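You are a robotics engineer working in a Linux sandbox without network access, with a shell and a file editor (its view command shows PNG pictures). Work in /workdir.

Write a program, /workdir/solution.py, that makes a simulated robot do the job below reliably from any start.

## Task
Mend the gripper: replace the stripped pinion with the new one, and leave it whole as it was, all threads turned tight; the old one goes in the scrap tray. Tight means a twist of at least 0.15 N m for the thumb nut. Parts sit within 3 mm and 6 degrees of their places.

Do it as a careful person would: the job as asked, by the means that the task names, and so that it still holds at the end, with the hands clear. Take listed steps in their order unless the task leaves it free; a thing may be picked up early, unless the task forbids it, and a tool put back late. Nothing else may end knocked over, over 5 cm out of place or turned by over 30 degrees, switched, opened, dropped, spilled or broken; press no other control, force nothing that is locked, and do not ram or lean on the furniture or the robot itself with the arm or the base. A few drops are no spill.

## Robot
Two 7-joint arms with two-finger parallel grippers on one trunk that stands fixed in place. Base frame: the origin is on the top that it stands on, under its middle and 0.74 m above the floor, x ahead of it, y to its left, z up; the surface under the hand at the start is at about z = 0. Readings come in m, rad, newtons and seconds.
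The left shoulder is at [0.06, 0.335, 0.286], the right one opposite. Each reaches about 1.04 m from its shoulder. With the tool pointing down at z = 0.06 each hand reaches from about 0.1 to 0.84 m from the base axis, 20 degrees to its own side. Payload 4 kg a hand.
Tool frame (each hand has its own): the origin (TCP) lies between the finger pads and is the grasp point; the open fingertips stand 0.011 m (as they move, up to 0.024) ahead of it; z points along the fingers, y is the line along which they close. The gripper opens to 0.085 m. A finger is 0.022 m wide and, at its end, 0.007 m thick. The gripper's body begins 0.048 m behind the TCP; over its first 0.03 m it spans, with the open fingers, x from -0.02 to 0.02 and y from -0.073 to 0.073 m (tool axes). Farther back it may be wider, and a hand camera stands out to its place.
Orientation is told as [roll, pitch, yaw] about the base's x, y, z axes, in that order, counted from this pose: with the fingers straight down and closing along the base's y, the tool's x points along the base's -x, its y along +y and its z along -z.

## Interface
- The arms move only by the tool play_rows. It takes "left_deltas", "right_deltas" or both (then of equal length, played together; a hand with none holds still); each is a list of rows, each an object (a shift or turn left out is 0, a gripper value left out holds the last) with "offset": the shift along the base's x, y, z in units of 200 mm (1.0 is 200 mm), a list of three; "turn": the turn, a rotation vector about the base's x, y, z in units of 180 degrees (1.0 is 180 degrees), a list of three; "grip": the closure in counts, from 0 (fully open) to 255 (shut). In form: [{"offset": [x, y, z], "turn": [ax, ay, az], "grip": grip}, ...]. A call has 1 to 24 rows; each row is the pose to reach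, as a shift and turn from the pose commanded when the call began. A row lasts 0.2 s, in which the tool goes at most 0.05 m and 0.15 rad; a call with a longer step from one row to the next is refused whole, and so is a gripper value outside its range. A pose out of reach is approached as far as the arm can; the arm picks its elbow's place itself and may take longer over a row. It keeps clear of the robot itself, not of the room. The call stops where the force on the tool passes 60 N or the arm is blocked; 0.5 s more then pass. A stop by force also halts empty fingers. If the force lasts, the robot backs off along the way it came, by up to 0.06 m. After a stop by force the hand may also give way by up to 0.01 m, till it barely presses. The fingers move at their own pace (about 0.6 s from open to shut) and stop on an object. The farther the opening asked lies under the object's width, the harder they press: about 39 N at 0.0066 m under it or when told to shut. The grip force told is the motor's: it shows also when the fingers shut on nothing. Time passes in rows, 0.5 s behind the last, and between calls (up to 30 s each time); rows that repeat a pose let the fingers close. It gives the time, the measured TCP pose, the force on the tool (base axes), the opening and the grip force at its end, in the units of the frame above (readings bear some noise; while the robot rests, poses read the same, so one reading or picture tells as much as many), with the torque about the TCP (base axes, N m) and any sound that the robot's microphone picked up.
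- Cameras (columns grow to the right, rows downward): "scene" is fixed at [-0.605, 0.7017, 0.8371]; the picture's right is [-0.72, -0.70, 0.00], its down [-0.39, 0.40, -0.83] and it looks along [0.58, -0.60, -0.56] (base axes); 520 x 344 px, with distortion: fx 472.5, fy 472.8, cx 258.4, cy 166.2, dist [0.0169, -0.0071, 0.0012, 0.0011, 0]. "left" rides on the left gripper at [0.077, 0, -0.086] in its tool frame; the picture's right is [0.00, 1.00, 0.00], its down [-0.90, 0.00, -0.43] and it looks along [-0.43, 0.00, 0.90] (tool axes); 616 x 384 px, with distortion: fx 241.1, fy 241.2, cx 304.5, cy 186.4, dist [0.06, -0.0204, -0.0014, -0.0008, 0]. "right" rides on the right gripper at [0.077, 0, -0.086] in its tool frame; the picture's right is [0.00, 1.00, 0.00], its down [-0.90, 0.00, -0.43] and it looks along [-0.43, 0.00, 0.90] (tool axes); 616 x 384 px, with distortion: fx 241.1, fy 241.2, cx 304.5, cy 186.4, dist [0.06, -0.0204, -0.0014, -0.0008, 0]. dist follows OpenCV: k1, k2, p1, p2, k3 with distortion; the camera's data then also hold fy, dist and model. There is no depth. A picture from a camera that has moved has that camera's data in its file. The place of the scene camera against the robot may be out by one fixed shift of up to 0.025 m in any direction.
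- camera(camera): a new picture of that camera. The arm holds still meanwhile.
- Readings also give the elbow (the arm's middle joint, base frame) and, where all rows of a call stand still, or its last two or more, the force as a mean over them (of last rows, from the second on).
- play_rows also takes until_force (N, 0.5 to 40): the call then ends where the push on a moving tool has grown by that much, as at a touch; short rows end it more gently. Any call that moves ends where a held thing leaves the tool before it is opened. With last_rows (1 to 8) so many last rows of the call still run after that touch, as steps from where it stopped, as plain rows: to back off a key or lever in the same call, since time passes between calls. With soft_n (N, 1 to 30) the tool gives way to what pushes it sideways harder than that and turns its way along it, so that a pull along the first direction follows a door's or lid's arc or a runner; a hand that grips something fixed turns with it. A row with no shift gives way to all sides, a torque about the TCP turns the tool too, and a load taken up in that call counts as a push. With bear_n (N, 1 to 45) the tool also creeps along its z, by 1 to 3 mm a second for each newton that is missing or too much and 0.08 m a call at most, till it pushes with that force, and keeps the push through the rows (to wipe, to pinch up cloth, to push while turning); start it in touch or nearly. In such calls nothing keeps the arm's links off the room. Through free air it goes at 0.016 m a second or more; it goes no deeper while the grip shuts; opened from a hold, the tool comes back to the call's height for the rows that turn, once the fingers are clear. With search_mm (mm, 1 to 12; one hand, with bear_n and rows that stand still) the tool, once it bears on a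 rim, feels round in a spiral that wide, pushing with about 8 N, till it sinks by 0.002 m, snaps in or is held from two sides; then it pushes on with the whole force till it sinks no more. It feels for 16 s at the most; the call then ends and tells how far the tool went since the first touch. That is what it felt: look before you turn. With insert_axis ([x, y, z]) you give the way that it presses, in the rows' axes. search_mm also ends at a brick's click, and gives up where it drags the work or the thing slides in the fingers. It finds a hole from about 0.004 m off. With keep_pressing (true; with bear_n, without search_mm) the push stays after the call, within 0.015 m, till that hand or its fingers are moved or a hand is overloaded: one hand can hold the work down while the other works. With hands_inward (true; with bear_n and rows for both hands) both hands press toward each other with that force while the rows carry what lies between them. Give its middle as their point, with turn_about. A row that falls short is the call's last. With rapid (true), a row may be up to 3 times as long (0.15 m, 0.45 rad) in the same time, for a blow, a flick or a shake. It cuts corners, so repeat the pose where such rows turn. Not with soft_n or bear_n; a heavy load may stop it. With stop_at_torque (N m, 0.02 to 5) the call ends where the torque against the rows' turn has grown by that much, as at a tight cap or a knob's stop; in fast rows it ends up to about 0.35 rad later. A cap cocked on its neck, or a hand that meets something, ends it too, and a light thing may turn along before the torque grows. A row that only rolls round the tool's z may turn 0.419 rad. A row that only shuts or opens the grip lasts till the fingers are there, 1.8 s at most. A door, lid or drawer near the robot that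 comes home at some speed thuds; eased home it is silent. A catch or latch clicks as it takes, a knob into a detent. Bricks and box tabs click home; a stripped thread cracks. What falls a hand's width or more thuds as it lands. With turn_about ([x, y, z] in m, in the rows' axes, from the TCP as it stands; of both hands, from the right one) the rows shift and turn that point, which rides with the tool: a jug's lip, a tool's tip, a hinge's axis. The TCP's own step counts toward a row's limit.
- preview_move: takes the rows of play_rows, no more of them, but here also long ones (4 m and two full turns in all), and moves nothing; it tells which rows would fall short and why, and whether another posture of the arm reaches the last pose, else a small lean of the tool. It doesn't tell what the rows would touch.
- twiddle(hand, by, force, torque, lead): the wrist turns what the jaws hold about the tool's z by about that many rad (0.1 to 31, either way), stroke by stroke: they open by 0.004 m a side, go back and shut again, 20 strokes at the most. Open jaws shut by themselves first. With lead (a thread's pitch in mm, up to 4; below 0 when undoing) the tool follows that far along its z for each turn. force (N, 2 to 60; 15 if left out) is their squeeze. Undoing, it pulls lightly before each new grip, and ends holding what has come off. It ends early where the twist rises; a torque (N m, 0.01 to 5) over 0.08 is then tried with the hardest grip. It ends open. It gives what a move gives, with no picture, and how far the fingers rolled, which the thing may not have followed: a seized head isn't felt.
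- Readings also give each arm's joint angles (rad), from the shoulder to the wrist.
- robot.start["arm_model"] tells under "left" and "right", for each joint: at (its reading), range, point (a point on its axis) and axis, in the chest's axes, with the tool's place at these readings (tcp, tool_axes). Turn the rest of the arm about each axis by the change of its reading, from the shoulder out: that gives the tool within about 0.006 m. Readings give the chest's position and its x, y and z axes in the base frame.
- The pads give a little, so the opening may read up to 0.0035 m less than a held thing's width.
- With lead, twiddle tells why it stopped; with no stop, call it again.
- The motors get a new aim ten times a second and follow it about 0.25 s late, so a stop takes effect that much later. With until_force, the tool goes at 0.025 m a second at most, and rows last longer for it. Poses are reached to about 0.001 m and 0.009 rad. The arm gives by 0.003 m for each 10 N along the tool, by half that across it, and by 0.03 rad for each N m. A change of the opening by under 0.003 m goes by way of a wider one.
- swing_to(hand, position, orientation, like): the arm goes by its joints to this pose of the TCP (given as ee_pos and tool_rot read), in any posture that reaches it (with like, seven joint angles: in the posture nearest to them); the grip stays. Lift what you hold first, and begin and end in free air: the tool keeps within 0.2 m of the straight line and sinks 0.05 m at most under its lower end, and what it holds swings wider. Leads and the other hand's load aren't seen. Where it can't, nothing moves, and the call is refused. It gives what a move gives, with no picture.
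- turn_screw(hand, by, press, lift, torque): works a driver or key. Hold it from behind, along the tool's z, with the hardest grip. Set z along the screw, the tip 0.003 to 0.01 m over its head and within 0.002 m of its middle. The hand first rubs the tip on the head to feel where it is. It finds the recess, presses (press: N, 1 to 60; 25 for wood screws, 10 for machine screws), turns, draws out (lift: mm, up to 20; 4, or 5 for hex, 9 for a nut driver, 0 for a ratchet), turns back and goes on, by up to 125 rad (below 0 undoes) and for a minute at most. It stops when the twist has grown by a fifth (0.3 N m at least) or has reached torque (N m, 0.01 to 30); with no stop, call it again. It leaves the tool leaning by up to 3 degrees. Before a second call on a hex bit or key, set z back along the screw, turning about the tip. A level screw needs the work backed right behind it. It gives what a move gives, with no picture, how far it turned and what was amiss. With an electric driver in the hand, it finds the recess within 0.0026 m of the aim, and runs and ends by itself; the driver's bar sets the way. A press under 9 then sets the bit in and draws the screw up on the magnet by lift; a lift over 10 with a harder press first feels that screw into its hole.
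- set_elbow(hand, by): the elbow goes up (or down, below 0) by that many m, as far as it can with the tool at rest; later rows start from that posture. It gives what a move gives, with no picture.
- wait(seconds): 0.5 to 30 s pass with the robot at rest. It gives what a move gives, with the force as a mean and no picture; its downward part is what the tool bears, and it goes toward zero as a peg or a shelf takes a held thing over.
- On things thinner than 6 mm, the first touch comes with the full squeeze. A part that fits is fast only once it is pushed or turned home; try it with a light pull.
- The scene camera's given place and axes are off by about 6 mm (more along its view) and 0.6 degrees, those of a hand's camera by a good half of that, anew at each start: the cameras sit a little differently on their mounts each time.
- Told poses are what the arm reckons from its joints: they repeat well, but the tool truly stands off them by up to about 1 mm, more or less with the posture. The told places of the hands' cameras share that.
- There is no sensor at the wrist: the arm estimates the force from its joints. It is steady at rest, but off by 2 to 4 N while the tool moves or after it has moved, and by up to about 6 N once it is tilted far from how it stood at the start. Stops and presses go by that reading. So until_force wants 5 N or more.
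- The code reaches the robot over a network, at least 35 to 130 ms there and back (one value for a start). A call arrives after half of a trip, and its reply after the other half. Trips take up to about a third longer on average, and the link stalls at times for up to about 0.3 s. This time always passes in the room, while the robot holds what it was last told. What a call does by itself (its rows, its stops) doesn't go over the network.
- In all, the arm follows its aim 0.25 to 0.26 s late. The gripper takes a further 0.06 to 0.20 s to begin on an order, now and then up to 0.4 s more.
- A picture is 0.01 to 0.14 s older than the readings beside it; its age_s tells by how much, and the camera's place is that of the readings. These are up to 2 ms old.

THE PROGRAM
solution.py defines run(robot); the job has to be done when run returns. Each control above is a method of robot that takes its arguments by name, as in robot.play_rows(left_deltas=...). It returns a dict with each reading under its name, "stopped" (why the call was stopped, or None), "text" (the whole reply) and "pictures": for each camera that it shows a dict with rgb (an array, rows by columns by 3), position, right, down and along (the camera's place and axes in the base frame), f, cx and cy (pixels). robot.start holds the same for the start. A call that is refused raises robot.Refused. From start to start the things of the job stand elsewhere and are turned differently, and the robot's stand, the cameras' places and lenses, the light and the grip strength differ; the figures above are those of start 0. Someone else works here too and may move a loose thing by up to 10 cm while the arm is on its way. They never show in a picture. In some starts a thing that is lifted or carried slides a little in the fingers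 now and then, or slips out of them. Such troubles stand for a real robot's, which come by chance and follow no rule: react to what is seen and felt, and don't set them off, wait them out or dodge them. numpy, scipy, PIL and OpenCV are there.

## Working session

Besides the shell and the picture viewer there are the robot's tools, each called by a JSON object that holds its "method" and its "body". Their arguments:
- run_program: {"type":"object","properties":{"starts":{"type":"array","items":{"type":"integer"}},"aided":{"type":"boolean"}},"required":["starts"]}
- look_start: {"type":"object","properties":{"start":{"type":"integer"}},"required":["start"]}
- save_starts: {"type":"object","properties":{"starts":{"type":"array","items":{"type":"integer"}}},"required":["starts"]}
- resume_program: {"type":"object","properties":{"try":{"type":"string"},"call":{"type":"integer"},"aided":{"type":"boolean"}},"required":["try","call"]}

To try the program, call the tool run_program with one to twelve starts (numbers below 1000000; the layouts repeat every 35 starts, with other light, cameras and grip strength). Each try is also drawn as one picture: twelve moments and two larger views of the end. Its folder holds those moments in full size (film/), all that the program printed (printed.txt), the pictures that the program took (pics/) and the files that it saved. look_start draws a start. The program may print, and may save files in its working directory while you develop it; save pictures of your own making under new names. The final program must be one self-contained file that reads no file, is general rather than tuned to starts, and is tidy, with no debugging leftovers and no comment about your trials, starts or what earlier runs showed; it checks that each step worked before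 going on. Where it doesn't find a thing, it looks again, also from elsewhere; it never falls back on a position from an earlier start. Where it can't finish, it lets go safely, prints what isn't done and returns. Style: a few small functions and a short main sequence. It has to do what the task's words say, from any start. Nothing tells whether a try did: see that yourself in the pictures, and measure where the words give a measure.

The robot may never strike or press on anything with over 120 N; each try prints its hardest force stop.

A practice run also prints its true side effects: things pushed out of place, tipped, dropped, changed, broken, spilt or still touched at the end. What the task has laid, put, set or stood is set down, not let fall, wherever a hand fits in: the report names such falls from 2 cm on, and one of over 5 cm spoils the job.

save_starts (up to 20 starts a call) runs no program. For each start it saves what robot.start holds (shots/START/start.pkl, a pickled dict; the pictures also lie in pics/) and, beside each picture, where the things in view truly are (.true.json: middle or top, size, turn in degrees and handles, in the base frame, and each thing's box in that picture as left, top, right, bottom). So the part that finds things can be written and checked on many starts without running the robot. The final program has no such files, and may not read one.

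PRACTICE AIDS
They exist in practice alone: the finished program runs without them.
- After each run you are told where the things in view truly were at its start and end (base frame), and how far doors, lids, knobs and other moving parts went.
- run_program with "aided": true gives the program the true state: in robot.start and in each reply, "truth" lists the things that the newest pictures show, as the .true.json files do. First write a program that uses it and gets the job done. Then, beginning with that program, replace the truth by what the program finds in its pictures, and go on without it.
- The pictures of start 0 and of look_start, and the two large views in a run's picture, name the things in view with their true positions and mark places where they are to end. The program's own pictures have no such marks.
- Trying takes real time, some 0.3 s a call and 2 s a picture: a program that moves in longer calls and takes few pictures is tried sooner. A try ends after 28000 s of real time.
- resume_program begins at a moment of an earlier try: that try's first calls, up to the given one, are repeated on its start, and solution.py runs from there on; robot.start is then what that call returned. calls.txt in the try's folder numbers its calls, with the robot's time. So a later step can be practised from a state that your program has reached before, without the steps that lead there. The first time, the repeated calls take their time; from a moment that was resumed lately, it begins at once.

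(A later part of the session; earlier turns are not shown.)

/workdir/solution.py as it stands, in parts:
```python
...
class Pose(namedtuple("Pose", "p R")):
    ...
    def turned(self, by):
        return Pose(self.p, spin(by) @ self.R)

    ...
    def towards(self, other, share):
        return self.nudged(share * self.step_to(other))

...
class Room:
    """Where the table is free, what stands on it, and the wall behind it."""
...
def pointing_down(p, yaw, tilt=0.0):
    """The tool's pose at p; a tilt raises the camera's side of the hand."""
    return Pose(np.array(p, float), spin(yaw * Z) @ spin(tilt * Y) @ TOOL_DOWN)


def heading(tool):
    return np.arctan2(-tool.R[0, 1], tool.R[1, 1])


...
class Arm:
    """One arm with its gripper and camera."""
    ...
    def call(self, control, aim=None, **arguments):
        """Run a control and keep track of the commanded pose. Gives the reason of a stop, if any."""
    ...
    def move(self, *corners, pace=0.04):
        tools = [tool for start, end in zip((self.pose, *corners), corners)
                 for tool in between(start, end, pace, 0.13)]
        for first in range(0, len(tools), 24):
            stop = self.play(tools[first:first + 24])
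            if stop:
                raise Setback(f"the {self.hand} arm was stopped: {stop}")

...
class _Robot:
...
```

```bash
cd /workdir && sed -i 's/np.float64//g' runs/019*/log.txt && cut -c1-250 runs/019_start3/log.txt | grep -v ' pic ' | sed -n '1,60p'; echo; tail -12 runs/019_start0/log.txt | cut -c1-330
```

```text
==== look over the table t=0 cpu=0 fitter=None
  #1 t1.3 play_ r  p[0.3716, 0.0536, 0.3705] r[0.003, 0.002, -0.004] w0.0853 F[-0.4, -0.6, 0.2] Mz0.01 q7 2.255 
  #2 t2.2 play_ l  p[0.4365, 0.6437, 0.3697] r[-0.002, 0.0, 0.0] w0.0853 F[1.7, -0.1, -1.0] Mz-0.01 q7 -2.327 
  #3 t11.0 swing r  p[0.3005, -0.1902, 0.3998] r[-0.002, -0.002, 3.14] w0.0853 F[-1.2, 0.4, 0.8] Mz0.07 q7 -0.529 
  #5 t17.3 swing l  p[0.3002, 0.1898, 0.3997] r[0.002, -0.002, -3.14] w0.0853 F[2.6, 1.3, 0.7] Mz-0.08 q7 -0.522 
  #7 t20.1 swing r  p[0.1399, -0.1697, 0.42] r[-0.004, -0.147, -3.14] w0.0853 F[-1.7, 0.0, 0.2] Mz0.07 q7 -1.03 
  #9 t22.9 swing l  p[0.1402, 0.17, 0.4201] r[0.0, -0.152, -3.138] w0.0853 F[0.7, -0.9, 1.1] Mz0.08 q7 -1.033 
==== take off the first thumb nut t=22.9 cpu=11 fitter=left
  #12 t37.5 swing r  p[0.2911, -0.1773, 0.4202] r[0.0, -0.004, -2.54] w0.0853 F[-0.2, -0.3, 1.4] Mz-0.01 q7 0.01 
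  #13 t41.4 swing l  p[0.3457, 0.3132, 0.3699] r[0.003, -0.003, -2.021] w0.0853 F[-0.7, 0.0, 0.3] Mz0.08 q7 -1.178 
  #15 t43.6 play_ l  p[0.3457, 0.3125, 0.1149] r[0.002, -0.002, -2.019] w0.0853 F[0.1, 0.4, -0.6] Mz0.11 q7 -1.164 
     spot gripper [0.3603 0.3423 0.    ] -> (array([0.3622, 0.3406, 0.    ]), (-115.6))
  #17 t45.4 play_ l  p[0.3456, 0.3123, 0.1152] r[0.003, -0.002, -2.019] w0.0364 F[-0.1, -0.5, -0.4] Mz0.12 q7 -1.164 
  #19 t50.4 play_ l  p[0.3739, 0.3652, 0.0979] r[-0.005, 0.004, 1.571] w0.0364 F[0.8, 0.6, 0.3] Mz0.09 q7 1.15 
  #20 t52.3 play_ l {'until_force': 6} p[0.3741, 0.3645, 0.0682] r[0.004, 0.002, 1.566] w0.0364 F[0.1, -1.4, 1.3] Mz0.07 q7 1.07 
  #21 t128.4 twidd l {'by': -31, 'force': 20, 'lead': -1} p[0.3748, 0.3676, 0.0706] r[0.012, -0.002, 0.702] w0.0364 F[-0.8, -0.2, 0.6] Mz0.0 q7 -2.761 {'fingers rolled': -17.977, 'strokes': 6}
  #22 t195.6 twidd l {'by': -31, 'force': 20, 'lead': -1} p[0.3737, 0.3682, 0.0729] r[0.009, 0.002, 0.874] w0.0364 F[0.5, 0.1, -0.1] Mz-0.1 q7 -2.875 {'fingers rolled': -12.741, 'strokes': 5}
  #23 t244.9 twidd l {'by': -31, 'force': 20, 'lead': -1} p[0.3722, 0.3688, 0.0792] r[0.004, 0.006, 0.87] w0.0232 F[-0.9, 0.8, -0.2] Mz0.01 q7 -2.876 {'stopped': 'it has come off its thread and is still held', 'fingers rolled': -9.425, 'strokes': 4}
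  #24 t245.8 play_ l  p[0.3721, 0.3688, 0.0791] r[0.004, 0.006, 0.87] w0.0232 F[-0.9, 0.2, -0.1] Mz0.0 q7 -2.876 
  #25 t246.8 play_ l  p[0.3721, 0.3686, 0.0887] r[0.004, 0.006, 0.87] w0.0232 F[-0.4, -0.9, 0.5] Mz0.03 q7 -2.904 
  preview short ['row 1 (row 1: joint 6, 7 at its end (1 is at the shoulder); short by 0.093 m and 1.693 rad; another posture of the arm reaches the last pose)']
  preview short ['row 1, 2 (row 1: joint 6, 7 at its end (1 is at the shoulder); short by 0.029 m and 0.524 rad; another posture of the arm reaches the last pose)']
  preview short ['row 1, 2 (row 1: joint 6, 7 at its end (1 is at the shoulder); short by 0.046 m and 1.728 rad; another posture of the arm reaches the last pose)']
  preview short ['row 1, 2 (row 1: joint 6, 7 at its end (1 is at the shoulder); short by 0.041 m and 0.593 rad; another posture of the arm reaches the last pose)']
  preview short ['row 1, 2 (row 1: joint 6, 7 at its end (1 is at the shoulder); short by 0.056 m and 1.588 rad; another posture of the arm reaches the last pose)']
  preview short ['row 1, 2 (row 1: joint 6, 7 at its end (1 is at the shoulder); short by 0.041 m and 0.454 rad; another posture of the arm reaches the last pose)']
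  #32 t250.9 play_ l  p[0.3724, 0.3681, 0.3709] r[0.0, 0.003, 0.876] w0.0232 F[0.4, 0.9, -1.4] Mz0.01 q7 -2.943 
  #33 t260.5 swing l  p[0.4916, 0.4127, 0.3698] r[0.0, 0.002, -3.063] w0.0232 F[-0.1, -0.2, 0.4] Mz0.0 q7 0.124 
  #35 t263.2 play_ l  p[0.4915, 0.4117, 0.0879] r[-0.002, 0.0, -3.068] w0.0232 F[0.7, -0.1, 0.8] Mz0.03 q7 0.115 
  #36 t264.1 play_ l  p[0.4922, 0.4115, 0.0561] r[0.0, -0.002, -3.068] w0.0232 F[0.9, 0.6, 1.1] Mz0.08 q7 0.115 
  #37 t266.4 play_ l {'until_force': 6} p[0.4922, 0.412, 0.0277] r[-0.002, -0.002, -3.068] w0.0232 F[0.5, -1.0, 1.0] Mz0.14 q7 0.117 {'stopped': "stopped in row 7 (left hand): the force on the tool changed by as much as was asked; the commanded pose 
  #38 t267.5 play_ l  p[0.4922, 0.412, 0.0276] r[-0.002, -0.002, -3.068] w0.0364 F[0.5, -0.4, 0.7] Mz0.14 q7 0.117 
  #39 t268.7 play_ l  p[0.4919, 0.412, 0.0883] r[0.0, 0.0, -3.068] w0.0364 F[-0.3, 0.0, 0.8] Mz-0.06 q7 0.117 
==== take off the second thumb nut t=268.7 cpu=13 fitter=left
  #41 t271.3 play_ l  p[0.3481, 0.311, 0.1151] r[0.007, 0.007, -2.012] w0.0364 F[-0.1, 0.6, -1.3] Mz0.01 q7 -1.021 
     spot gripper [0.3622 0.3406 0.    ] -> (array([0.3614, 0.3436, 0.    ]), (-112.6))
  #43 t272.5 play_ l  p[0.3474, 0.3113, 0.1145] r[0.003, 0.005, -2.016] w0.0364 F[-0.6, 0.6, -0.6] Mz0.07 q7 -1.016 
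  #45 t277.5 play_ l  p[0.3514, 0.3184, 0.098] r[-0.002, -0.002, 1.572] w0.0364 F[-0.8, -0.4, 1.1] Mz0.09 q7 1.215 
  #46 t279.3 play_ l {'until_force': 6} p[0.3509, 0.3184, 0.0682] r[-0.001, -0.002, 1.574] w0.0364 F[0.5, -0.1, 0.7] Mz0.08 q7 1.143 
  #47 t355.5 twidd l {'by': -31, 'force': 20, 'lead': -1} p[0.3505, 0.3186, 0.0713] r[0.009, 0.002, 0.688] w0.0351 F[0.5, -0.2, 1.9] Mz-0.03 q7 -2.81 {'fingers rolled': -17.977, 'strokes': 6}
  #48 t422.9 twidd l {'by': -31, 'force': 20, 'lead': -1} p[0.3485, 0.3191, 0.0738] r[-0.007, 0.005, 0.864] w0.0351 F[0.1, 0.5, -0.9] Mz0.05 q7 -2.943 {'fingers rolled': -12.741, 'strokes': 5}
  #49 t472.6 twidd l {'by': -31, 'force': 20, 'lead': -1} p[0.3491, 0.3178, 0.0801] r[-0.007, 0.004, 0.864] w0.0232 F[-0.7, 1.5, 0.0] Mz0.07 q7 -2.934 {'stopped': 'it has come off its thread and is still held', 'fingers rolled': -9.425, 'strokes': 4}
  #50 t473.5 play_ l  p[0.3491, 0.3179, 0.0801] r[-0.007, 0.004, 0.864] w0.0232 F[-0.9, 1.3, -0.4] Mz0.07 q7 -2.934 
  #51 t474.5 play_ l  p[0.3487, 0.3176, 0.0882] r[-0.007, 0.004, 0.864] w0.0232 F[0.4, -0.1, -1.0] Mz0.0 q7 -2.92 
  preview short ['row 1 (row 1: joint 6, 7 at its end (1 is at the shoulder); short by 0.099 m and 1.798 rad; another posture of the arm reaches the last pose)']
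  preview short ['row 1, 2 (row 1: joint 6, 7 at its end (1 is at the shoulder); short by 0.033 m and 0.611 rad; another posture of the arm reaches the last pose)']
  preview short ['row 1, 2 (row 1: joint 6, 7 at its end (1 is at the shoulder); short by 0.047 m and 1.623 rad; another posture of the arm reaches the last pose)']
  preview short ['row 1, 2 (row 1: joint 6, 7 at its end (1 is at the shoulder); short by 0.049 m and 0.698 rad; another posture of the arm reaches the last pose)']
  preview short ['row 1, 2 (row 1: joint 6, 7 at its end (1 is at the shoulder); short by 0.062 m and 1.484 rad; another posture of the arm reaches the last pose)']
  preview short ['row 1, 2 (row 1: joint 6, 7 at its end (1 is at the shoulder); short by 0.044 m and 0.506 rad; another posture of the arm reaches the last pose)']
  #58 t478.6 play_ l  p[0.3486, 0.3171, 0.3702] r[0.003, 0.0, 0.861] w0.0232 F[0.0, -0.8, 0.9] Mz-0.02 q7 -2.967 
  #59 t487.8 swing l  p[0.4759, 0.3475, 0.3703] r[-0.002, 0.002, -3.009] w0.0232 F[1.2, 1.3, 0.0] Mz-0.02 q7 -0.084 
  #61 t490.2 play_ l  p[0.476, 0.3482, 0.0883] r[0.002, 0.003, -3.016] w0.0232 F[2.3, 1.6, 0.4] Mz0.02 q7 -0.07 
  #62 t491.0 play_ l  p[0.4754, 0.3483, 0.0554] r[0.002, 0.002, -3.016] w0.0232 F[0.2, 1.2, -0.1] Mz0.04 q7 -0.068 
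  #63 t493.3 play_ l {'until_force': 6} p[0.4766, 0.3482, 0.028] r[0.002, 0.004, -3.014] w0.0232 F[0.7, 0.9, 0.3] Mz0.11 q7 -0.066 {'stopped': "stopped in row 7 (left hand): the force on the tool changed by as much as was asked; the commanded pose no
  #64 t494.9 play_ l  p[0.4764, 0.348, 0.0281] r[-0.002, -0.002, -3.014] w0.0364 F[0.0, -0.2, -0.3] Mz0.0 q7 -0.07 
  #65 t496.1 play_ l  p[0.4758, 0.3477, 0.0887] r[0.0, 0.0, -3.014] w0.0364 F[0.6, 0.4, 0.7] Mz-0.14 q7 -0.073 
==== take off the cover t=496.1 cpu=14 fitter=left
  #67 t498.7 play_ l  p[0.3485, 0.3129, 0.1148] r[0.003, 0.0, -1.965] w0.0364 F[0.3, 0.0, 0.5] Mz0.02 q7 -1.042 
     spot gripper [0.3614 0.3436 0.    ] -> (array([0.3588, 0.3411, 0.    ]), (-113.6))

  #22 t197.7 twidd l {'by': -31, 'force': 20, 'lead': -1} p[0.1937, -0.0344, 0.0765] r[0.01, -0.007, -0.784] w0.0364 F[-1.1, -0.3, -2.8] Mz0.0 q7 -2.911 {'fingers rolled': -12.741, 'strokes': 5}
  #23 t247.3 twidd l {'by': -31, 'force': 20, 'lead': -1} p[0.1933, -0.0343, 0.0835] r[0.014, 0.003, -0.789] w0.0232 F[-1.8, -0.4, -3.4] Mz-0.14 q7 -2.866 {'stopped': 'it has come off its thread and is still held', 'fingers rolled': -9.425, 'strokes': 4}
  #24 t248.0 play_ l  p[0.1933, -0.0343, 0.0836] r[0.014, 0.003, -0.789] w0.0232 F[-1.8, -0.4, -3.1] Mz-0.12 q7 -2.866 
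  #25 t248.8 play_ l  p[0.1935, -0.0342, 0.0891] r[0.014, 0.002, -0.789] w0.0232 F[-1.5, 0.3, -2.5] Mz-0.23 q7 -2.875 
  preview short ["row 1 (row 1: the arm would meet the robot's body; short by 0.067 m and 1.047 rad; another posture of the arm reaches the last pose)"]
  preview short ["row 1, 2 (row 1: the arm would meet the robot's body; short by 0.018 m and 0.279 rad; another posture of the arm reaches the last pose)"]
  preview short ["row 1, 2 (row 1: the arm would meet the robot's body; short by 0.042 m and 2.443 rad; another posture of the arm reaches the last pose)"]
  preview short ["row 1, 2 (row 1: the arm would meet the robot's body; short by 0.03 m and 0.436 rad; another posture of the arm reaches the last pose)"]
  preview short ["row 1, 2 (row 1: the arm would meet the robot's body; short by 0.047 m and 2.409 rad; another posture of the arm reaches the last pose)"]
  preview short ["row 2 (row 2: the arm would meet the robot's body; short by 0.049 m and 0.681 rad; another posture of the arm reaches the last pose)"]
  #32 t252.2 play_ l  p[0.1932, -0.0341, 0.3699] r[-0.002, -0.003, -0.787] w0.0 F[-0.8, -0.1, -3.8] Mz-0.14 q7 -2.918 
end 252.2 cpu 12.549987159
```

```bash
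cd /workdir && cut -c1-210 runs/019_start3/log.txt | sed -n '/fit the new/,$p' | grep -v 'play_ . p' ; echo; tail -22 runs/019_start23/log.txt | cut -c1-230
```

```text
==== fit the new pinion t=535.5 cpu=15 fitter=left
  #97 t539.4 play_ l  p[0.4436, 0.5614, 0.3699] r[0.0, 0.003, -2.618] w0.0295 F[-1.7, -0.4, 0.0] Mz0.01 q7 0.063 
  #98 t543.2 swing l  p[0.0521, 0.6146, 0.4194] r[-0.002, 0.002, -1.541] w0.0295 F[-0.4, 0.4, 1.3] Mz-0.03 q7 -0.003 
  #99 t544.6 play_ r  p[0.2909, -0.1771, 0.4201] r[0.002, -0.004, -2.54] w0.0405 F[-0.4, 1.2, 1.3] Mz0.01 q7 0.01 
  #100 t547.6 swing r  p[0.1942, 0.2006, 0.3697] r[-0.003, -0.002, -1.569] w0.0405 F[-1.2, -0.1, 0.2] Mz-0.05 q7 0.183 
  #102 t549.8 play_ r  p[0.195, 0.2006, 0.1156] r[0.0, 0.0, -1.573] w0.0405 F[-1.2, -0.1, 0.5] Mz0.03 q7 0.124 
  #103 pic right gripper [0.366, 0.339, 0.025] y-114 short ra[0.303, 0.345, 0.025] y-114 long rac[0.336, 0.373, 0.025] y-114 new pini[0.196, 0.199, 0.012] y78 window c[0.557, 0.492, 0.005] y-174 thumb nu[0.493,
     spot new pinion [0.1948 0.2003 0.    ] -> (array([0.1954, 0.1995, 0.    ]), (-12.1))
  #104 t551.3 play_ r  p[0.1956, 0.1992, 0.0807] r[-0.002, 0.0, -1.784] w0.0405 F[0.7, -0.6, 1.4] Mz0.12 q7 -0.059 
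  #105 pic right gripper [0.366, 0.339, 0.025] y-114 short ra[0.303, 0.345, 0.025] y-114 long rac[0.336, 0.373, 0.025] y-114 new pini[0.196, 0.199, 0.012] y78 window c[0.557, 0.492, 0.005] y-174 thumb nu[0.493,
     spot new pinion [0.1954 0.1995 0.    ] -> (array([0.1955, 0.1995, 0.    ]), (-11.8))
  #106 t552.7 play_ r  p[0.1958, 0.1997, 0.0653] r[0.0, 0.003, -1.773] w0.0405 F[-0.1, -0.5, 1.5] Mz0.05 q7 -0.054 
  #107 t554.6 play_ r {'until_force': 6} p[0.1956, 0.199, 0.0356] r[0.0, 0.002, -1.775] w0.0405 F[-0.2, 0.1, 0.8] Mz-0.06 q7 -0.061 
  #108 t555.6 play_ r  p[0.1955, 0.199, 0.0357] r[0.0, 0.004, -1.775] w0.0181 F[-0.3, -0.1, 1.1] Mz-0.07 q7 -0.061 
  #109 t556.9 play_ r  p[0.1954, 0.1986, 0.096] r[-0.002, 0.001, -1.773] w0.0181 F[-1.0, 0.1, 1.0] Mz0.08 q7 -0.051 
  #111 t558.6 play_ r  p[0.3321, 0.2208, 0.0957] r[-0.003, -0.002, -1.462] w0.0181 F[0.7, 0.0, 0.0] Mz0.08 q7 0.442 
  #112 t559.6 play_ r  p[0.3319, 0.2199, 0.0634] r[-0.002, -0.002, -1.462] w0.0181 F[-0.3, 0.2, -0.3] Mz0.02 q7 0.433 
  #113 t561.9 play_ r {'until_force': 6} p[0.3318, 0.2199, 0.0354] r[0.0, -0.002, -1.465] w0.0181 F[-0.6, 0.0, 2.2] Mz0.06 q7 0.428 {'stopped': "stopped in row 7 (right hand): the force on the tool changed by a
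  #114 t563.2 play_ r  p[0.3318, 0.2199, 0.0353] r[0.0, -0.002, -1.455] w0.0295 F[-0.5, 0.4, 1.0] Mz0.06 q7 0.435 
  #115 t564.4 play_ r  p[0.3316, 0.2202, 0.0959] r[0.0, 0.0, -1.454] w0.03 F[0.5, -0.1, 0.8] Mz-0.05 q7 0.445 
  #116 t567.0 play_ r  p[0.2514, 0.1399, 0.37] r[0.0, 0.002, -1.461] w0.0295 F[-0.8, 1.0, 0.3] Mz0.01 q7 0.396 
  #117 t569.3 swing r  p[0.2549, -0.1346, 0.4199] r[-0.001, 0.001, -2.339] w0.0295 F[-1.1, -0.2, 0.8] Mz-0.01 q7 0.028 
  #118 t570.4 play_ l  p[0.0524, 0.6148, 0.4194] r[-0.002, 0.002, -1.543] w0.0396 F[-0.1, 0.4, 0.6] Mz-0.03 q7 -0.003 
  #119 t579.0 swing l  p[0.3318, 0.2199, 0.3705] r[0.005, -0.001, -1.461] w0.0396 F[0.8, 0.7, 0.6] Mz0.05 q7 -2.208 
  #121 t581.2 play_ l  p[0.3322, 0.22, 0.1155] r[-0.003, 0.003, -1.458] w0.0396 F[-0.2, 0.5, 2.1] Mz0.16 q7 -1.496 
  #122 pic left gripper [0.366, 0.339, 0.025] y-114 short ra[0.303, 0.345, 0.025] y-114 long rac[0.336, 0.373, 0.025] y-114 new pini[0.332, 0.22, 0.012] y96 window c[0.557, 0.492, 0.005] y-174 thumb nu[0.493, 0
     spot new pinion [0.332 0.22  0.   ] -> (array([0.3317, 0.2199, 0.    ]), (-83.3))
  #123 t582.5 play_ l  p[0.3323, 0.2197, 0.0809] r[-0.002, 0.002, -1.452] w0.0396 F[-0.2, 1.0, 0.2] Mz0.1 q7 -1.368 
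  #124 pic left gripper [0.366, 0.339, 0.025] y-114 short ra[0.303, 0.345, 0.025] y-114 long rac[0.336, 0.373, 0.025] y-114 new pini[0.332, 0.22, 0.012] y96 window c[0.557, 0.492, 0.005] y-174 thumb nu[0.493, 0
     spot new pinion [0.3317 0.2199 0.    ] -> (array([0.3317, 0.2202, 0.    ]), (-83.4))
  #125 t583.8 play_ l  p[0.331, 0.2205, 0.0649] r[-0.002, 0.002, -1.45] w0.0396 F[1.1, 0.6, 0.7] Mz0.11 q7 -1.304 
  #126 t585.6 play_ l {'until_force': 6} p[0.3319, 0.2203, 0.0357] r[-0.002, 0.002, -1.452] w0.0396 F[1.5, 0.7, 0.1] Mz0.14 q7 -1.182 
  #127 t586.8 play_ l  p[0.332, 0.2202, 0.0356] r[-0.001, 0.002, -1.459] w0.0181 F[0.7, 1.5, 0.8] Mz0.1 q7 -1.175 
  #128 t588.3 play_ l  p[0.3315, 0.2203, 0.0956] r[-0.002, 0.002, -1.461] w0.0181 F[0.3, -0.6, 0.0] Mz0.02 q7 -1.421 
  #129 pic left gripper [0.366, 0.339, 0.025] y-114 short ra[0.303, 0.345, 0.025] y-114 long rac[0.336, 0.373, 0.025] y-114 new pini[0.332, 0.22, 0.072] y96 window c[0.557, 0.492, 0.005] y-174 thumb nu[0.493, 0
  #131 t590.3 play_ l  p[0.3454, 0.3109, 0.1152] r[0.004, -0.005, -1.977] w0.0181 F[-0.7, -0.3, 0.1] Mz0.07 q7 -0.771 
  #132 pic left gripper [0.366, 0.339, 0.025] y-114 short ra[0.303, 0.345, 0.025] y-114 long rac[0.336, 0.373, 0.025] y-114 new pini[0.347, 0.311, 0.092] y67 T1 window c[0.557, 0.492, 0.005] y-174 thumb nu[0.49
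     spot gripper [0.3589 0.341  0.    ] -> (array([0.3589, 0.3411, 0.    ]), (-113.6))
  #134 t592.0 play_ l  p[0.3586, 0.3415, 0.0802] r[0.004, -0.005, -1.984] w0.0181 F[-0.1, 1.0, 0.2] Mz0.12 q7 -0.534 
  #135 pic left gripper [0.366, 0.339, 0.025] y-114 short ra[0.303, 0.345, 0.025] y-114 long rac[0.336, 0.373, 0.025] y-114 new pini[0.36, 0.341, 0.057] y66 T1 window c[0.557, 0.492, 0.005] y-174 thumb nu[0.493
  #136 t594.4 play_ l {'until_force': 6} p[0.3594, 0.3415, 0.0553] r[0.004, -0.003, -1.984] w0.0181 F[0.4, 1.8, 1.5] Mz0.13 q7 -0.412 {'stopped': "stopped in row 6 (left hand): the force on the tool changed by 
  #137 t595.3 play_ l  p[0.3593, 0.3412, 0.0564] r[0.004, -0.003, -1.984] w0.0181 F[1.6, 1.0, 1.1] Mz0.05 q7 -0.415 
  #138 t596.5 play_ l  p[0.3594, 0.3412, 0.0563] r[0.004, -0.003, -1.984] w0.0276 F[1.9, 0.6, 1.3] Mz0.04 q7 -0.415 
  #139 t597.8 play_ l  p[0.3582, 0.3416, 0.1159] r[0.005, -0.003, -1.984] w0.0276 F[0.1, 1.2, -0.4] Mz-0.11 q7 -0.628 
==== put the cover back t=597.8 cpu=19 fitter=left
  #140 t599.1 play_ l  p[0.3584, 0.3415, 0.116] r[-0.002, 0.002, -1.984] w0.0616 F[0.5, 0.9, -0.2] Mz-0.1 q7 -0.642 
  #142 t601.8 play_ l  p[0.5559, 0.4922, 0.1031] r[-0.003, -0.003, -3.026] w0.0616 F[0.0, 0.7, 0.8] Mz0.08 q7 0.463 
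  #143 pic left gripper [0.366, 0.339, 0.025] y-114 short ra[0.303, 0.345, 0.025] y-114 long rac[0.336, 0.373, 0.025] y-114 new pini[0.36, 0.341, 0.032] y66 window c[0.557, 0.492, 0.005] y-174 thumb nu[0.493, 0
     spot cover [0.556 0.492 0.   ] -> (array([0.5565, 0.4924, 0.    ]), (-173.6))
  #144 t603.3 play_ l  p[0.5566, 0.4927, 0.0682] r[-0.003, -0.002, -3.024] w0.0616 F[0.4, 1.2, -0.1] Mz0.08 q7 0.48 
  #145 pic left gripper [0.366, 0.339, 0.025] y-114 short ra[0.303, 0.345, 0.025] y-114 long rac[0.336, 0.373, 0.025] y-114 new pini[0.36, 0.341, 0.032] y66 window c[0.557, 0.492, 0.005] y-174 thumb nu[0.493, 0
     spot cover [0.5565 0.4924 0.    ] -> (array([0.5564, 0.4923, 0.    ]), (-173.5))
  #146 t604.8 play_ l  p[0.5562, 0.4921, 0.0535] r[-0.002, 0.002, -3.033] w0.0616 F[-0.6, 1.2, 0.5] Mz0.02 q7 0.496 
  #147 t606.8 play_ l {'until_force': 6} p[0.5566, 0.4921, 0.0228] r[-0.002, 0.0, -3.03] w0.0616 F[0.0, -0.7, 0.7] Mz0.15 q7 0.508 
  #148 t608.5 play_ l  p[0.5566, 0.4921, 0.0231] r[-0.002, 0.0, -3.03] w0.0456 F[0.2, -0.2, 0.9] Mz0.15 q7 0.508 
  #149 t610.0 play_ l  p[0.5569, 0.4915, 0.0836] r[-0.002, 0.002, -3.032] w0.0456 F[-0.2, 1.8, 0.2] Mz0.0 q7 0.469 
  #150 pic left gripper [0.366, 0.339, 0.025] y-114 short ra[0.303, 0.345, 0.025] y-114 long rac[0.336, 0.373, 0.025] y-114 new pini[0.36, 0.341, 0.032] y66 window c[0.557, 0.492, 0.065] y-174 thumb nu[0.493, 0
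  #152 t613.2 play_ l  p[0.3454, 0.311, 0.1152] r[-0.005, -0.002, -1.985] w0.0456 F[1.3, 0.1, -0.5] Mz0.03 q7 -0.75 
  #153 pic left gripper [0.366, 0.339, 0.025] y-114 short ra[0.303, 0.345, 0.025] y-114 long rac[0.336, 0.373, 0.025] y-114 new pini[0.36, 0.341, 0.032] y66 window c[0.346, 0.311, 0.096] y-114 thumb nu[0.493, 0
     spot gripper [0.3589 0.3411 0.    ] -> (array([0.3589, 0.3413, 0.    ]), (-113.7))
  #155 t615.5 play_ l  p[0.3598, 0.3412, 0.08] r[0.002, 0.002, -1.985] w0.0456 F[-1.7, 0.5, -1.3] Mz0.14 q7 -0.517 
  #156 pic left gripper [0.366, 0.339, 0.025] y-114 short ra[0.303, 0.345, 0.025] y-114 long rac[0.336, 0.373, 0.025] y-114 new pini[0.36, 0.341, 0.032] y66 window c[0.361, 0.341, 0.061] y-114 thumb nu[0.493, 0
  #157 t617.8 play_ l {'until_force': 6} p[0.3593, 0.3413, 0.0553] r[0.002, 0.002, -1.985] w0.0456 F[-1.1, 1.6, 1.1] Mz0.16 q7 -0.403 {'stopped': "stopped in row 6 (left hand): the force on the tool changed by 
  #158 t619.4 play_ l  p[0.3588, 0.3417, 0.0549] r[0.002, 0.002, -1.985] w0.0456 F[0.3, 1.2, 0.6] Mz0.13 q7 -0.4 
  #159 t620.5 play_ l  p[0.3589, 0.3416, 0.055] r[0.002, 0.002, -1.985] w0.0524 F[-0.2, 1.7, 0.4] Mz0.1 q7 -0.4 
  #160 t621.7 play_ l  p[0.3587, 0.341, 0.1155] r[0.005, 0.002, -1.985] w0.0524 F[-0.2, 0.8, -0.6] Mz-0.02 q7 -0.621 
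==== screw on the first thumb nut t=621.7 cpu=21 fitter=left
  #161 t622.9 play_ l  p[0.3582, 0.3413, 0.115] r[0.003, 0.002, -1.985] w0.0424 F[0.9, -0.1, -0.3] Mz0.07 q7 -0.621 
  #163 t625.6 play_ l  p[0.4911, 0.412, 0.1076] r[-0.003, 0.0, -3.062] w0.0424 F[0.1, -0.1, 0.6] Mz0.06 q7 0.393 
  #164 pic left gripper [0.366, 0.339, 0.025] y-114 short ra[0.303, 0.345, 0.025] y-114 long rac[0.336, 0.373, 0.025] y-114 new pini[0.36, 0.341, 0.032] y66 window c[0.36, 0.341, 0.036] y-114 thumb nu[0.493, 0.
     spot first thumb nut [0.492 0.412 0.   ] -> None
  #165 t628.5 play_ l  p[0.491, 0.4117, 0.1077] r[-0.003, 0.0, -3.06] w0.0424 F[0.3, 0.3, 0.0] Mz0.06 q7 0.391 
  #167 t630.9 play_ l  p[0.3852, 0.4091, 0.1083] r[0.002, 0.002, -2.087] w0.0424 F[-0.7, -0.7, -1.8] Mz-0.06 q7 -0.312 
  #168 pic left gripper [0.366, 0.339, 0.025] y-114 short ra[0.303, 0.345, 0.025] y-114 long rac[0.336, 0.373, 0.025] y-114 new pini[0.36, 0.341, 0.032] y66 window c[0.36, 0.341, 0.036] y-114 thumb nu[0.493, 0.
     spot first thumb nut [0.385  0.4096 0.    ] -> None
  #169 t633.7 play_ l  p[0.3853, 0.4093, 0.108] r[-0.002, 0.002, -2.091] w0.0424 F[0.3, 0.0, -2.0] Mz0.03 q7 -0.311 
  preview short ['row 2 (row 2: the arm would meet the other arm; short by 0.248 m and 0.0 rad; another posture of the arm reaches the last pose)']
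  preview short ['row 2 (row 2: the arm would meet the other arm; short by 0.211 m and 0.0 rad; another posture of the arm reaches the last pose)']
  preview short ['row 2 (row 2: the arm would meet the other arm; short by 0.212 m and 1.274 rad; another posture of the arm reaches the last pose)']
  preview short ['row 2 (row 2: the arm would meet the other arm; short by 0.217 m and 0.0 rad; another posture of the arm reaches the last pose)']
  preview short ['row 2 (row 2: the arm would meet the other arm; short by 0.217 m and 1.693 rad; another posture of the arm reaches the last pose)']
  preview short ['row 2 (row 2: the arm would meet the other arm; short by 0.205 m and 0.0 rad; another posture of the arm reaches the last pose)']
  #176 t637.0 play_ l  p[0.3843, 0.4086, 0.3699] r[0.0, 0.003, -2.095] w0.0424 F[0.6, 0.3, -0.7] Mz0.0 q7 -0.759 
  REFUSED swing_to it found no way there; nothing moved
end 637.0 cpu 24.892453685

  #141 t673.7 swing r  p[0.222, -0.5385, 0.4203] r[0.0, 0.0, 2.239] w0.0404 F[-0.2, -0.6, -1.1] Mz-0.05 q7 0.017 
  #142 pic right gripper [0.24, -0.174, 0.025] y90 short ra[0.3, -0.155, 0.025] y89 long rac[0.281, -0.194, 0.025] y89 new pini[0.171, -0.317, 0.012] y51 window c[0.348, -0.036, 0.005] y90 thumb nu[0.268, -0.308, 0.007] y-17 thumb
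  #143 pic scene gripper [0.24, -0.174, 0.025] y90 short ra[0.3, -0.155, 0.025] y89 long rac[0.281, -0.194, 0.025] y89 new pini[0.171, -0.317, 0.012] y51 window c[0.348, -0.036, 0.005] y90 thumb nu[0.268, -0.308, 0.007] y-17 thumb
  #144 t676.8 swing r  p[0.0516, -0.6145, 0.42] r[0.002, 0.002, 1.539] w0.0404 F[1.8, 1.9, -0.5] Mz-0.29 q7 -0.007 
  #145 t677.6 play_ l  p[0.052, 0.615, 0.4193] r[0.002, 0.0, -1.543] w0.0396 F[2.0, 0.2, 0.3] Mz0.03 q7 -0.002 
  #146 t681.1 swing l  p[0.4421, 0.3747, 0.3695] r[0.002, -0.005, 2.089] w0.0396 F[2.0, 3.0, -1.0] Mz0.16 q7 0.948 
  #148 t683.1 play_ l  p[0.4417, 0.3744, 0.115] r[0.0, 0.255, 2.093] w0.0396 F[0.5, 1.4, 1.9] Mz0.07 q7 1.012 
  #149 pic left gripper [0.24, -0.174, 0.025] y90 short ra[0.3, -0.155, 0.025] y89 long rac[0.281, -0.194, 0.025] y89 new pini[0.171, -0.317, 0.012] y51 window c[0.348, -0.036, 0.005] y90 thumb nu[0.268, -0.308, 0.007] y-17 thumb 
     spot old pinion [0.4529 0.3555 0.    ] -> None
  #150 t685.8 play_ l  p[0.4415, 0.3749, 0.3703] r[-0.002, 0.005, 2.098] w0.0396 F[0.1, 2.5, -0.6] Mz0.09 q7 0.953 
  #151 t690.8 swing l  p[0.2217, 0.1316, 0.4192] r[0.0, -0.002, 2.243] w0.0396 F[2.0, -0.5, -0.4] Mz-0.01 q7 0.028 
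  #152 pic left gripper [0.24, -0.174, 0.025] y90 short ra[0.3, -0.155, 0.025] y89 long rac[0.281, -0.194, 0.025] y89 new pini[0.171, -0.317, 0.012] y51 window c[0.348, -0.036, 0.005] y90 thumb nu[0.268, -0.308, 0.007] y-17 thumb 
  #153 pic scene gripper [0.24, -0.174, 0.025] y90 short ra[0.3, -0.155, 0.025] y89 long rac[0.281, -0.194, 0.025] y89 new pini[0.171, -0.317, 0.012] y51 window c[0.348, -0.036, 0.005] y90 thumb nu[0.268, -0.308, 0.007] y-17 thumb
  #154 t698.0 swing l  p[0.0519, 0.6152, 0.4196] r[0.002, -0.002, -1.545] w0.0396 F[2.2, -0.2, -0.1] Mz0.05 q7 0.0 
  #155 t705.0 swing r  p[0.2214, -0.1317, 0.4199] r[0.002, -0.002, -2.239] w0.0404 F[0.1, 1.4, 0.1] Mz-0.14 q7 0.023 
  #156 pic right gripper [0.24, -0.174, 0.025] y90 short ra[0.3, -0.155, 0.025] y89 long rac[0.281, -0.194, 0.025] y89 new pini[0.171, -0.317, 0.012] y51 window c[0.348, -0.036, 0.005] y90 thumb nu[0.268, -0.308, 0.007] y-17 thumb
  #157 pic scene gripper [0.24, -0.174, 0.025] y90 short ra[0.3, -0.155, 0.025] y89 long rac[0.281, -0.194, 0.025] y89 new pini[0.171, -0.317, 0.012] y51 window c[0.348, -0.036, 0.005] y90 thumb nu[0.268, -0.308, 0.007] y-17 thumb
  #158 t712.3 swing r  p[0.0522, -0.6154, 0.4202] r[0.002, -0.003, 1.537] w0.0404 F[0.9, 1.7, -1.2] Mz-0.07 q7 -0.007 
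  #159 t717.1 swing l  p[0.32, 0.3351, 0.4196] r[0.002, -0.002, -3.14] w0.0396 F[1.3, 2.1, 1.4] Mz0.07 q7 0.023 
  #160 pic left gripper [0.24, -0.174, 0.025] y90 short ra[0.3, -0.155, 0.025] y89 long rac[0.281, -0.194, 0.025] y89 new pini[0.171, -0.317, 0.012] y51 window c[0.348, -0.036, 0.005] y90 thumb nu[0.268, -0.308, 0.007] y-17 thumb 
  #161 pic scene gripper [0.24, -0.174, 0.025] y90 short ra[0.3, -0.155, 0.025] y89 long rac[0.281, -0.194, 0.025] y89 new pini[0.171, -0.317, 0.012] y51 window c[0.348, -0.036, 0.005] y90 thumb nu[0.268, -0.308, 0.007] y-17 thumb
end 717.1 cpu 28.636323308
```

```bash
cd /workdir && cat > x1.py <<'EOF'

def run(robot):
    robot = _Robot(robot)
    arm = Arm(robot, 'left', Room())
    start = arm.pose
    for i in range(18):
        stop = arm.call('twiddle', hand='left', by=-3.0, force=20, lead=-1)
        if stop: break
        back = pointing_down(arm.pose.p * Z + start.p * (1, 1, 0), heading(start))
        arm.move(arm.pose.towards(back, 0.0).turned(-1.5 * Z), back)
        if i % 3 == 2: robot.camera(camera='left')
    robot.camera(camera='left')
EOF
cat src/[a-z]_*.py x1.py > solution.py; head -30 runs/019_start3/calls.txt | cut -c1-100 | tail -14
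```

```text
17 45.4 s play_rows
18 45.5 s preview_move
19 50.4 s play_rows
20 52.3 s play_rows
21 128.4 s twiddle
22 195.6 s twiddle
23 244.9 s twiddle
24 245.8 s play_rows
25 246.8 s play_rows
26 247.7 s preview_move
27 247.9 s preview_move
28 248.0 s preview_move
29 248.1 s preview_move
30 248.3 s preview_move
```

{"method": "resume_program", "body": {"try": "019_start3", "call": 20, "aided": true}}

```text
start 3: the program ran to its end; ended at 268 s after 30 calls; force stops 0; side effects: gr nut0 is still touched; picture: runs/020_start3/film.png
truly, at the start (base frame, m): gripper body middle [0.37, 0.338, 0.025], turned -116.0 degrees; short rack finger middle [0.306, 0.347, 0.025], turned -116.0 degrees; long rack finger middle [0.341, 0.374, 0.025], turned -116.0 degrees; new pinion middle [0.196, 0.199, 0.012], turned 78.0 degrees; window cover middle [0.364, 0.341, 0.036], turned -116.0 degrees; thumb nut middle [0.375, 0.365, 0.047], turned -116.0 degrees; thumb nut middle [0.352, 0.317, 0.047], turned -116.0 degrees; stripped pinion middle [0.364, 0.341, 0.032], turned -116.0 degrees; scrap tray top [0.445, 0.562, 0.004], turned -128.0 degrees; leaflet middle [0.529, 0.172, 0.133], turned -139.0 degrees; scrap tray middle [0.445, 0.562, 0.015], turned -128.0 degrees
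truly, at the end (base frame, m): gripper body middle [0.368, 0.338, 0.025], turned -114.0 degrees; short rack finger middle [0.305, 0.346, 0.025], turned -115.0 degrees; long rack finger middle [0.338, 0.373, 0.025], turned -115.0 degrees; new pinion middle [0.196, 0.199, 0.012], turned 78.0 degrees; window cover middle [0.362, 0.341, 0.036], turned -114.0 degrees; thumb nut middle [0.373, 0.365, 0.059], turned -46.0 degrees; thumb nut middle [0.351, 0.316, 0.047], turned -114.0 degrees; stripped pinion middle [0.362, 0.341, 0.032], turned -115.0 degrees; scrap tray top [0.445, 0.562, 0.004], turned -128.0 degrees; scrap tray middle [0.445, 0.562, 0.015], turned -128.0 degrees; leaflet middle [0.529, 0.172, 0.133], turned -139.0 degrees; hex key set middle [0.186, -0.314, 0.014], turned 70.0 degrees
```

```bash
cd /workdir && cut -c1-300 runs/020_start3/log.txt | sed -E 's/short ra.*window c/ c/; s/stripped.*//' 
```

```text
  #1 t63.7 twidd l {'by': -3.0, 'force': 20, 'lead': -1} p[0.3745, 0.3655, 0.0688] r[-0.002, 0.002, -1.716] w0.0356 F[-0.8, 0.2, 1.2] Mz0.04 q7 -1.031 {'fingers rolled': -3.002, 'strokes': 2}
  #2 t69.2 play_ l  p[0.3733, 0.365, 0.0692] r[0.003, -0.003, 1.56] w0.0356 F[1.0, -1.2, 0.1] Mz0.11 q7 1.1 
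  #3 t80.6 twidd l {'by': -3.0, 'force': 20, 'lead': -1} p[0.3738, 0.3655, 0.0696] r[-0.004, 0.002, -1.714] w0.0356 F[0.7, 0.3, 0.0] Mz0.06 q7 -1.012 {'fingers rolled': -3.002, 'strokes': 2}
  #4 t86.2 play_ l  p[0.3748, 0.3648, 0.0698] r[0.0, -0.002, 1.564] w0.0356 F[-0.6, 0.1, 0.6] Mz0.12 q7 1.124 
  #5 t98.0 twidd l {'by': -3.0, 'force': 20, 'lead': -1} p[0.3738, 0.3661, 0.07] r[0.003, -0.002, -1.716] w0.0351 F[0.9, 0.7, 1.6] Mz0.0 q7 -0.979 {'fingers rolled': -3.002, 'strokes': 2}
  #6 t103.4 play_ l  p[0.3742, 0.3643, 0.0704] r[0.002, 0.0, 1.566] w0.0351 F[-0.5, 0.2, 1.0] Mz0.02 q7 1.145 
  #7 pic left gripper [0.369, 0.338, 0.025] y-115  c[0.363, 0.341, 0.036] y-115 thumb nu[0.375, 0.365, 0.048] y39 thumb nu[0.351, 0.317, 0.047] y-115 
  #8 t115.3 twidd l {'by': -3.0, 'force': 20, 'lead': -1} p[0.3741, 0.3659, 0.071] r[-0.003, -0.007, -1.724] w0.0356 F[0.7, -0.3, 1.3] Mz0.12 q7 -0.958 {'fingers rolled': -3.002, 'strokes': 2}
  #9 t120.8 play_ l  p[0.3745, 0.3641, 0.0714] r[-0.004, 0.0, 1.564] w0.0356 F[0.2, 0.0, 1.1] Mz0.05 q7 1.164 
  #10 t132.5 twidd l {'by': -3.0, 'force': 20, 'lead': -1} p[0.3738, 0.3663, 0.0715] r[0.0, 0.0, -1.716] w0.0356 F[1.9, -0.5, -0.6] Mz0.06 q7 -0.958 {'fingers rolled': -3.002, 'strokes': 2}
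  #11 t138.0 play_ l  p[0.3742, 0.3644, 0.0718] r[-0.002, 0.0, 1.566] w0.0356 F[-0.4, 0.6, 2.1] Mz0.02 q7 1.176 
  #12 t149.7 twidd l {'by': -3.0, 'force': 20, 'lead': -1} p[0.3737, 0.3666, 0.0721] r[-0.005, 0.0, -1.717] w0.0356 F[0.4, 0.9, 0.9] Mz0.07 q7 -0.951 {'fingers rolled': -3.002, 'strokes': 2}
  #13 t155.1 play_ l  p[0.3749, 0.364, 0.0725] r[-0.005, -0.002, 1.566] w0.0356 F[0.5, 0.9, 0.0] Mz0.08 q7 1.183 
  #14 pic left gripper [0.369, 0.339, 0.025] y-115  c[0.363, 0.341, 0.036] y-115 thumb nu[0.374, 0.366, 0.05] y-167 thumb nu[0.351, 0.317, 0.047] y-115 
  #15 t166.7 twidd l {'by': -3.0, 'force': 20, 'lead': -1} p[0.3739, 0.367, 0.0727] r[-0.004, -0.002, -1.718] w0.0351 F[0.2, 0.5, 0.3] Mz0.04 q7 -0.942 {'fingers rolled': -3.002, 'strokes': 2}
  #16 t172.1 play_ l  p[0.374, 0.3642, 0.0728] r[-0.002, -0.004, 1.566] w0.0351 F[0.0, -0.6, 1.7] Mz0.05 q7 1.192 
  #17 t183.8 twidd l {'by': -3.0, 'force': 20, 'lead': -1} p[0.3737, 0.3668, 0.0731] r[0.0, -0.002, -1.716] w0.0356 F[-0.5, -0.6, 1.0] Mz0.15 q7 -0.935 {'fingers rolled': -3.002, 'strokes': 2}
  #18 t189.2 play_ l  p[0.3748, 0.3649, 0.0735] r[-0.005, 0.0, 1.567] w0.0356 F[0.1, 0.7, 0.0] Mz-0.04 q7 1.204 
  #19 t200.9 twidd l {'by': -3.0, 'force': 20, 'lead': -1} p[0.3736, 0.3664, 0.0739] r[0.0, 0.002, -1.712] w0.0356 F[-0.1, 0.1, 0.1] Mz0.0 q7 -0.941 {'fingers rolled': -3.002, 'strokes': 2}
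  #20 t206.3 play_ l  p[0.3743, 0.3642, 0.0739] r[-0.003, 0.0, 1.565] w0.0356 F[-0.1, -0.3, 1.0] Mz0.04 q7 1.211 
  #21 pic left gripper [0.369, 0.339, 0.025] y-115  c[0.363, 0.341, 0.036] y-115 thumb nu[0.374, 0.366, 0.051] y-11 thumb nu[0.351, 0.317, 0.047] y-115 
  #22 t218.2 twidd l {'by': -3.0, 'force': 20, 'lead': -1} p[0.3737, 0.3667, 0.0743] r[0.002, 0.002, -1.712] w0.0351 F[0.4, -1.3, 1.4] Mz-0.05 q7 -0.935 {'fingers rolled': -3.002, 'strokes': 2}
  #23 t223.6 play_ l  p[0.3738, 0.3646, 0.0741] r[-0.002, -0.002, 1.569] w0.0351 F[0.4, 0.9, 1.2] Mz0.0 q7 1.216 
  #24 t235.4 twidd l {'by': -3.0, 'force': 20, 'lead': -1} p[0.3732, 0.3667, 0.0749] r[-0.004, -0.002, -1.719] w0.0356 F[-0.8, -1.1, 0.0] Mz0.09 q7 -0.93 {'fingers rolled': -3.002, 'strokes': 2}
  #25 t240.8 play_ l  p[0.3739, 0.3649, 0.0752] r[-0.003, 0.0, 1.565] w0.0356 F[-0.2, -2.0, 1.2] Mz0.06 q7 1.225 
  #26 t252.5 twidd l {'by': -3.0, 'force': 20, 'lead': -1} p[0.3729, 0.3665, 0.0751] r[-0.005, 0.0, -1.716] w0.0356 F[0.9, 0.3, -1.0] Mz0.02 q7 -0.935 {'fingers rolled': -3.002, 'strokes': 2}
  #27 t257.9 play_ l  p[0.3743, 0.3647, 0.0754] r[-0.005, -0.002, 1.567] w0.0356 F[1.2, -0.9, 0.5] Mz-0.01 q7 1.223 
  #28 pic left gripper [0.368, 0.339, 0.025] y-115  c[0.362, 0.341, 0.036] y-115 thumb nu[0.374, 0.366, 0.053] y143 thumb nu[0.351, 0.317, 0.047] y-115 
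  #29 t267.7 twidd l {'by': -3.0, 'force': 20, 'lead': -1} p[0.3725, 0.3659, 0.0803] r[0.004, -0.002, -1.715] w0.0237 F[-0.3, -0.2, 0.7] Mz-0.09 q7 -0.939 {'stopped': 'it has come off its thread and is still held', 'fingers rolled': -3.002, 'strokes': 2}
  #30 pic left gripper [0.368, 0.338, 0.025] y-114  c[0.362, 0.341, 0.036] y-114 thumb nu[0.373, 0.365, 0.058] y-46 thumb nu[0.351, 0.316, 0.047] y-114 
```

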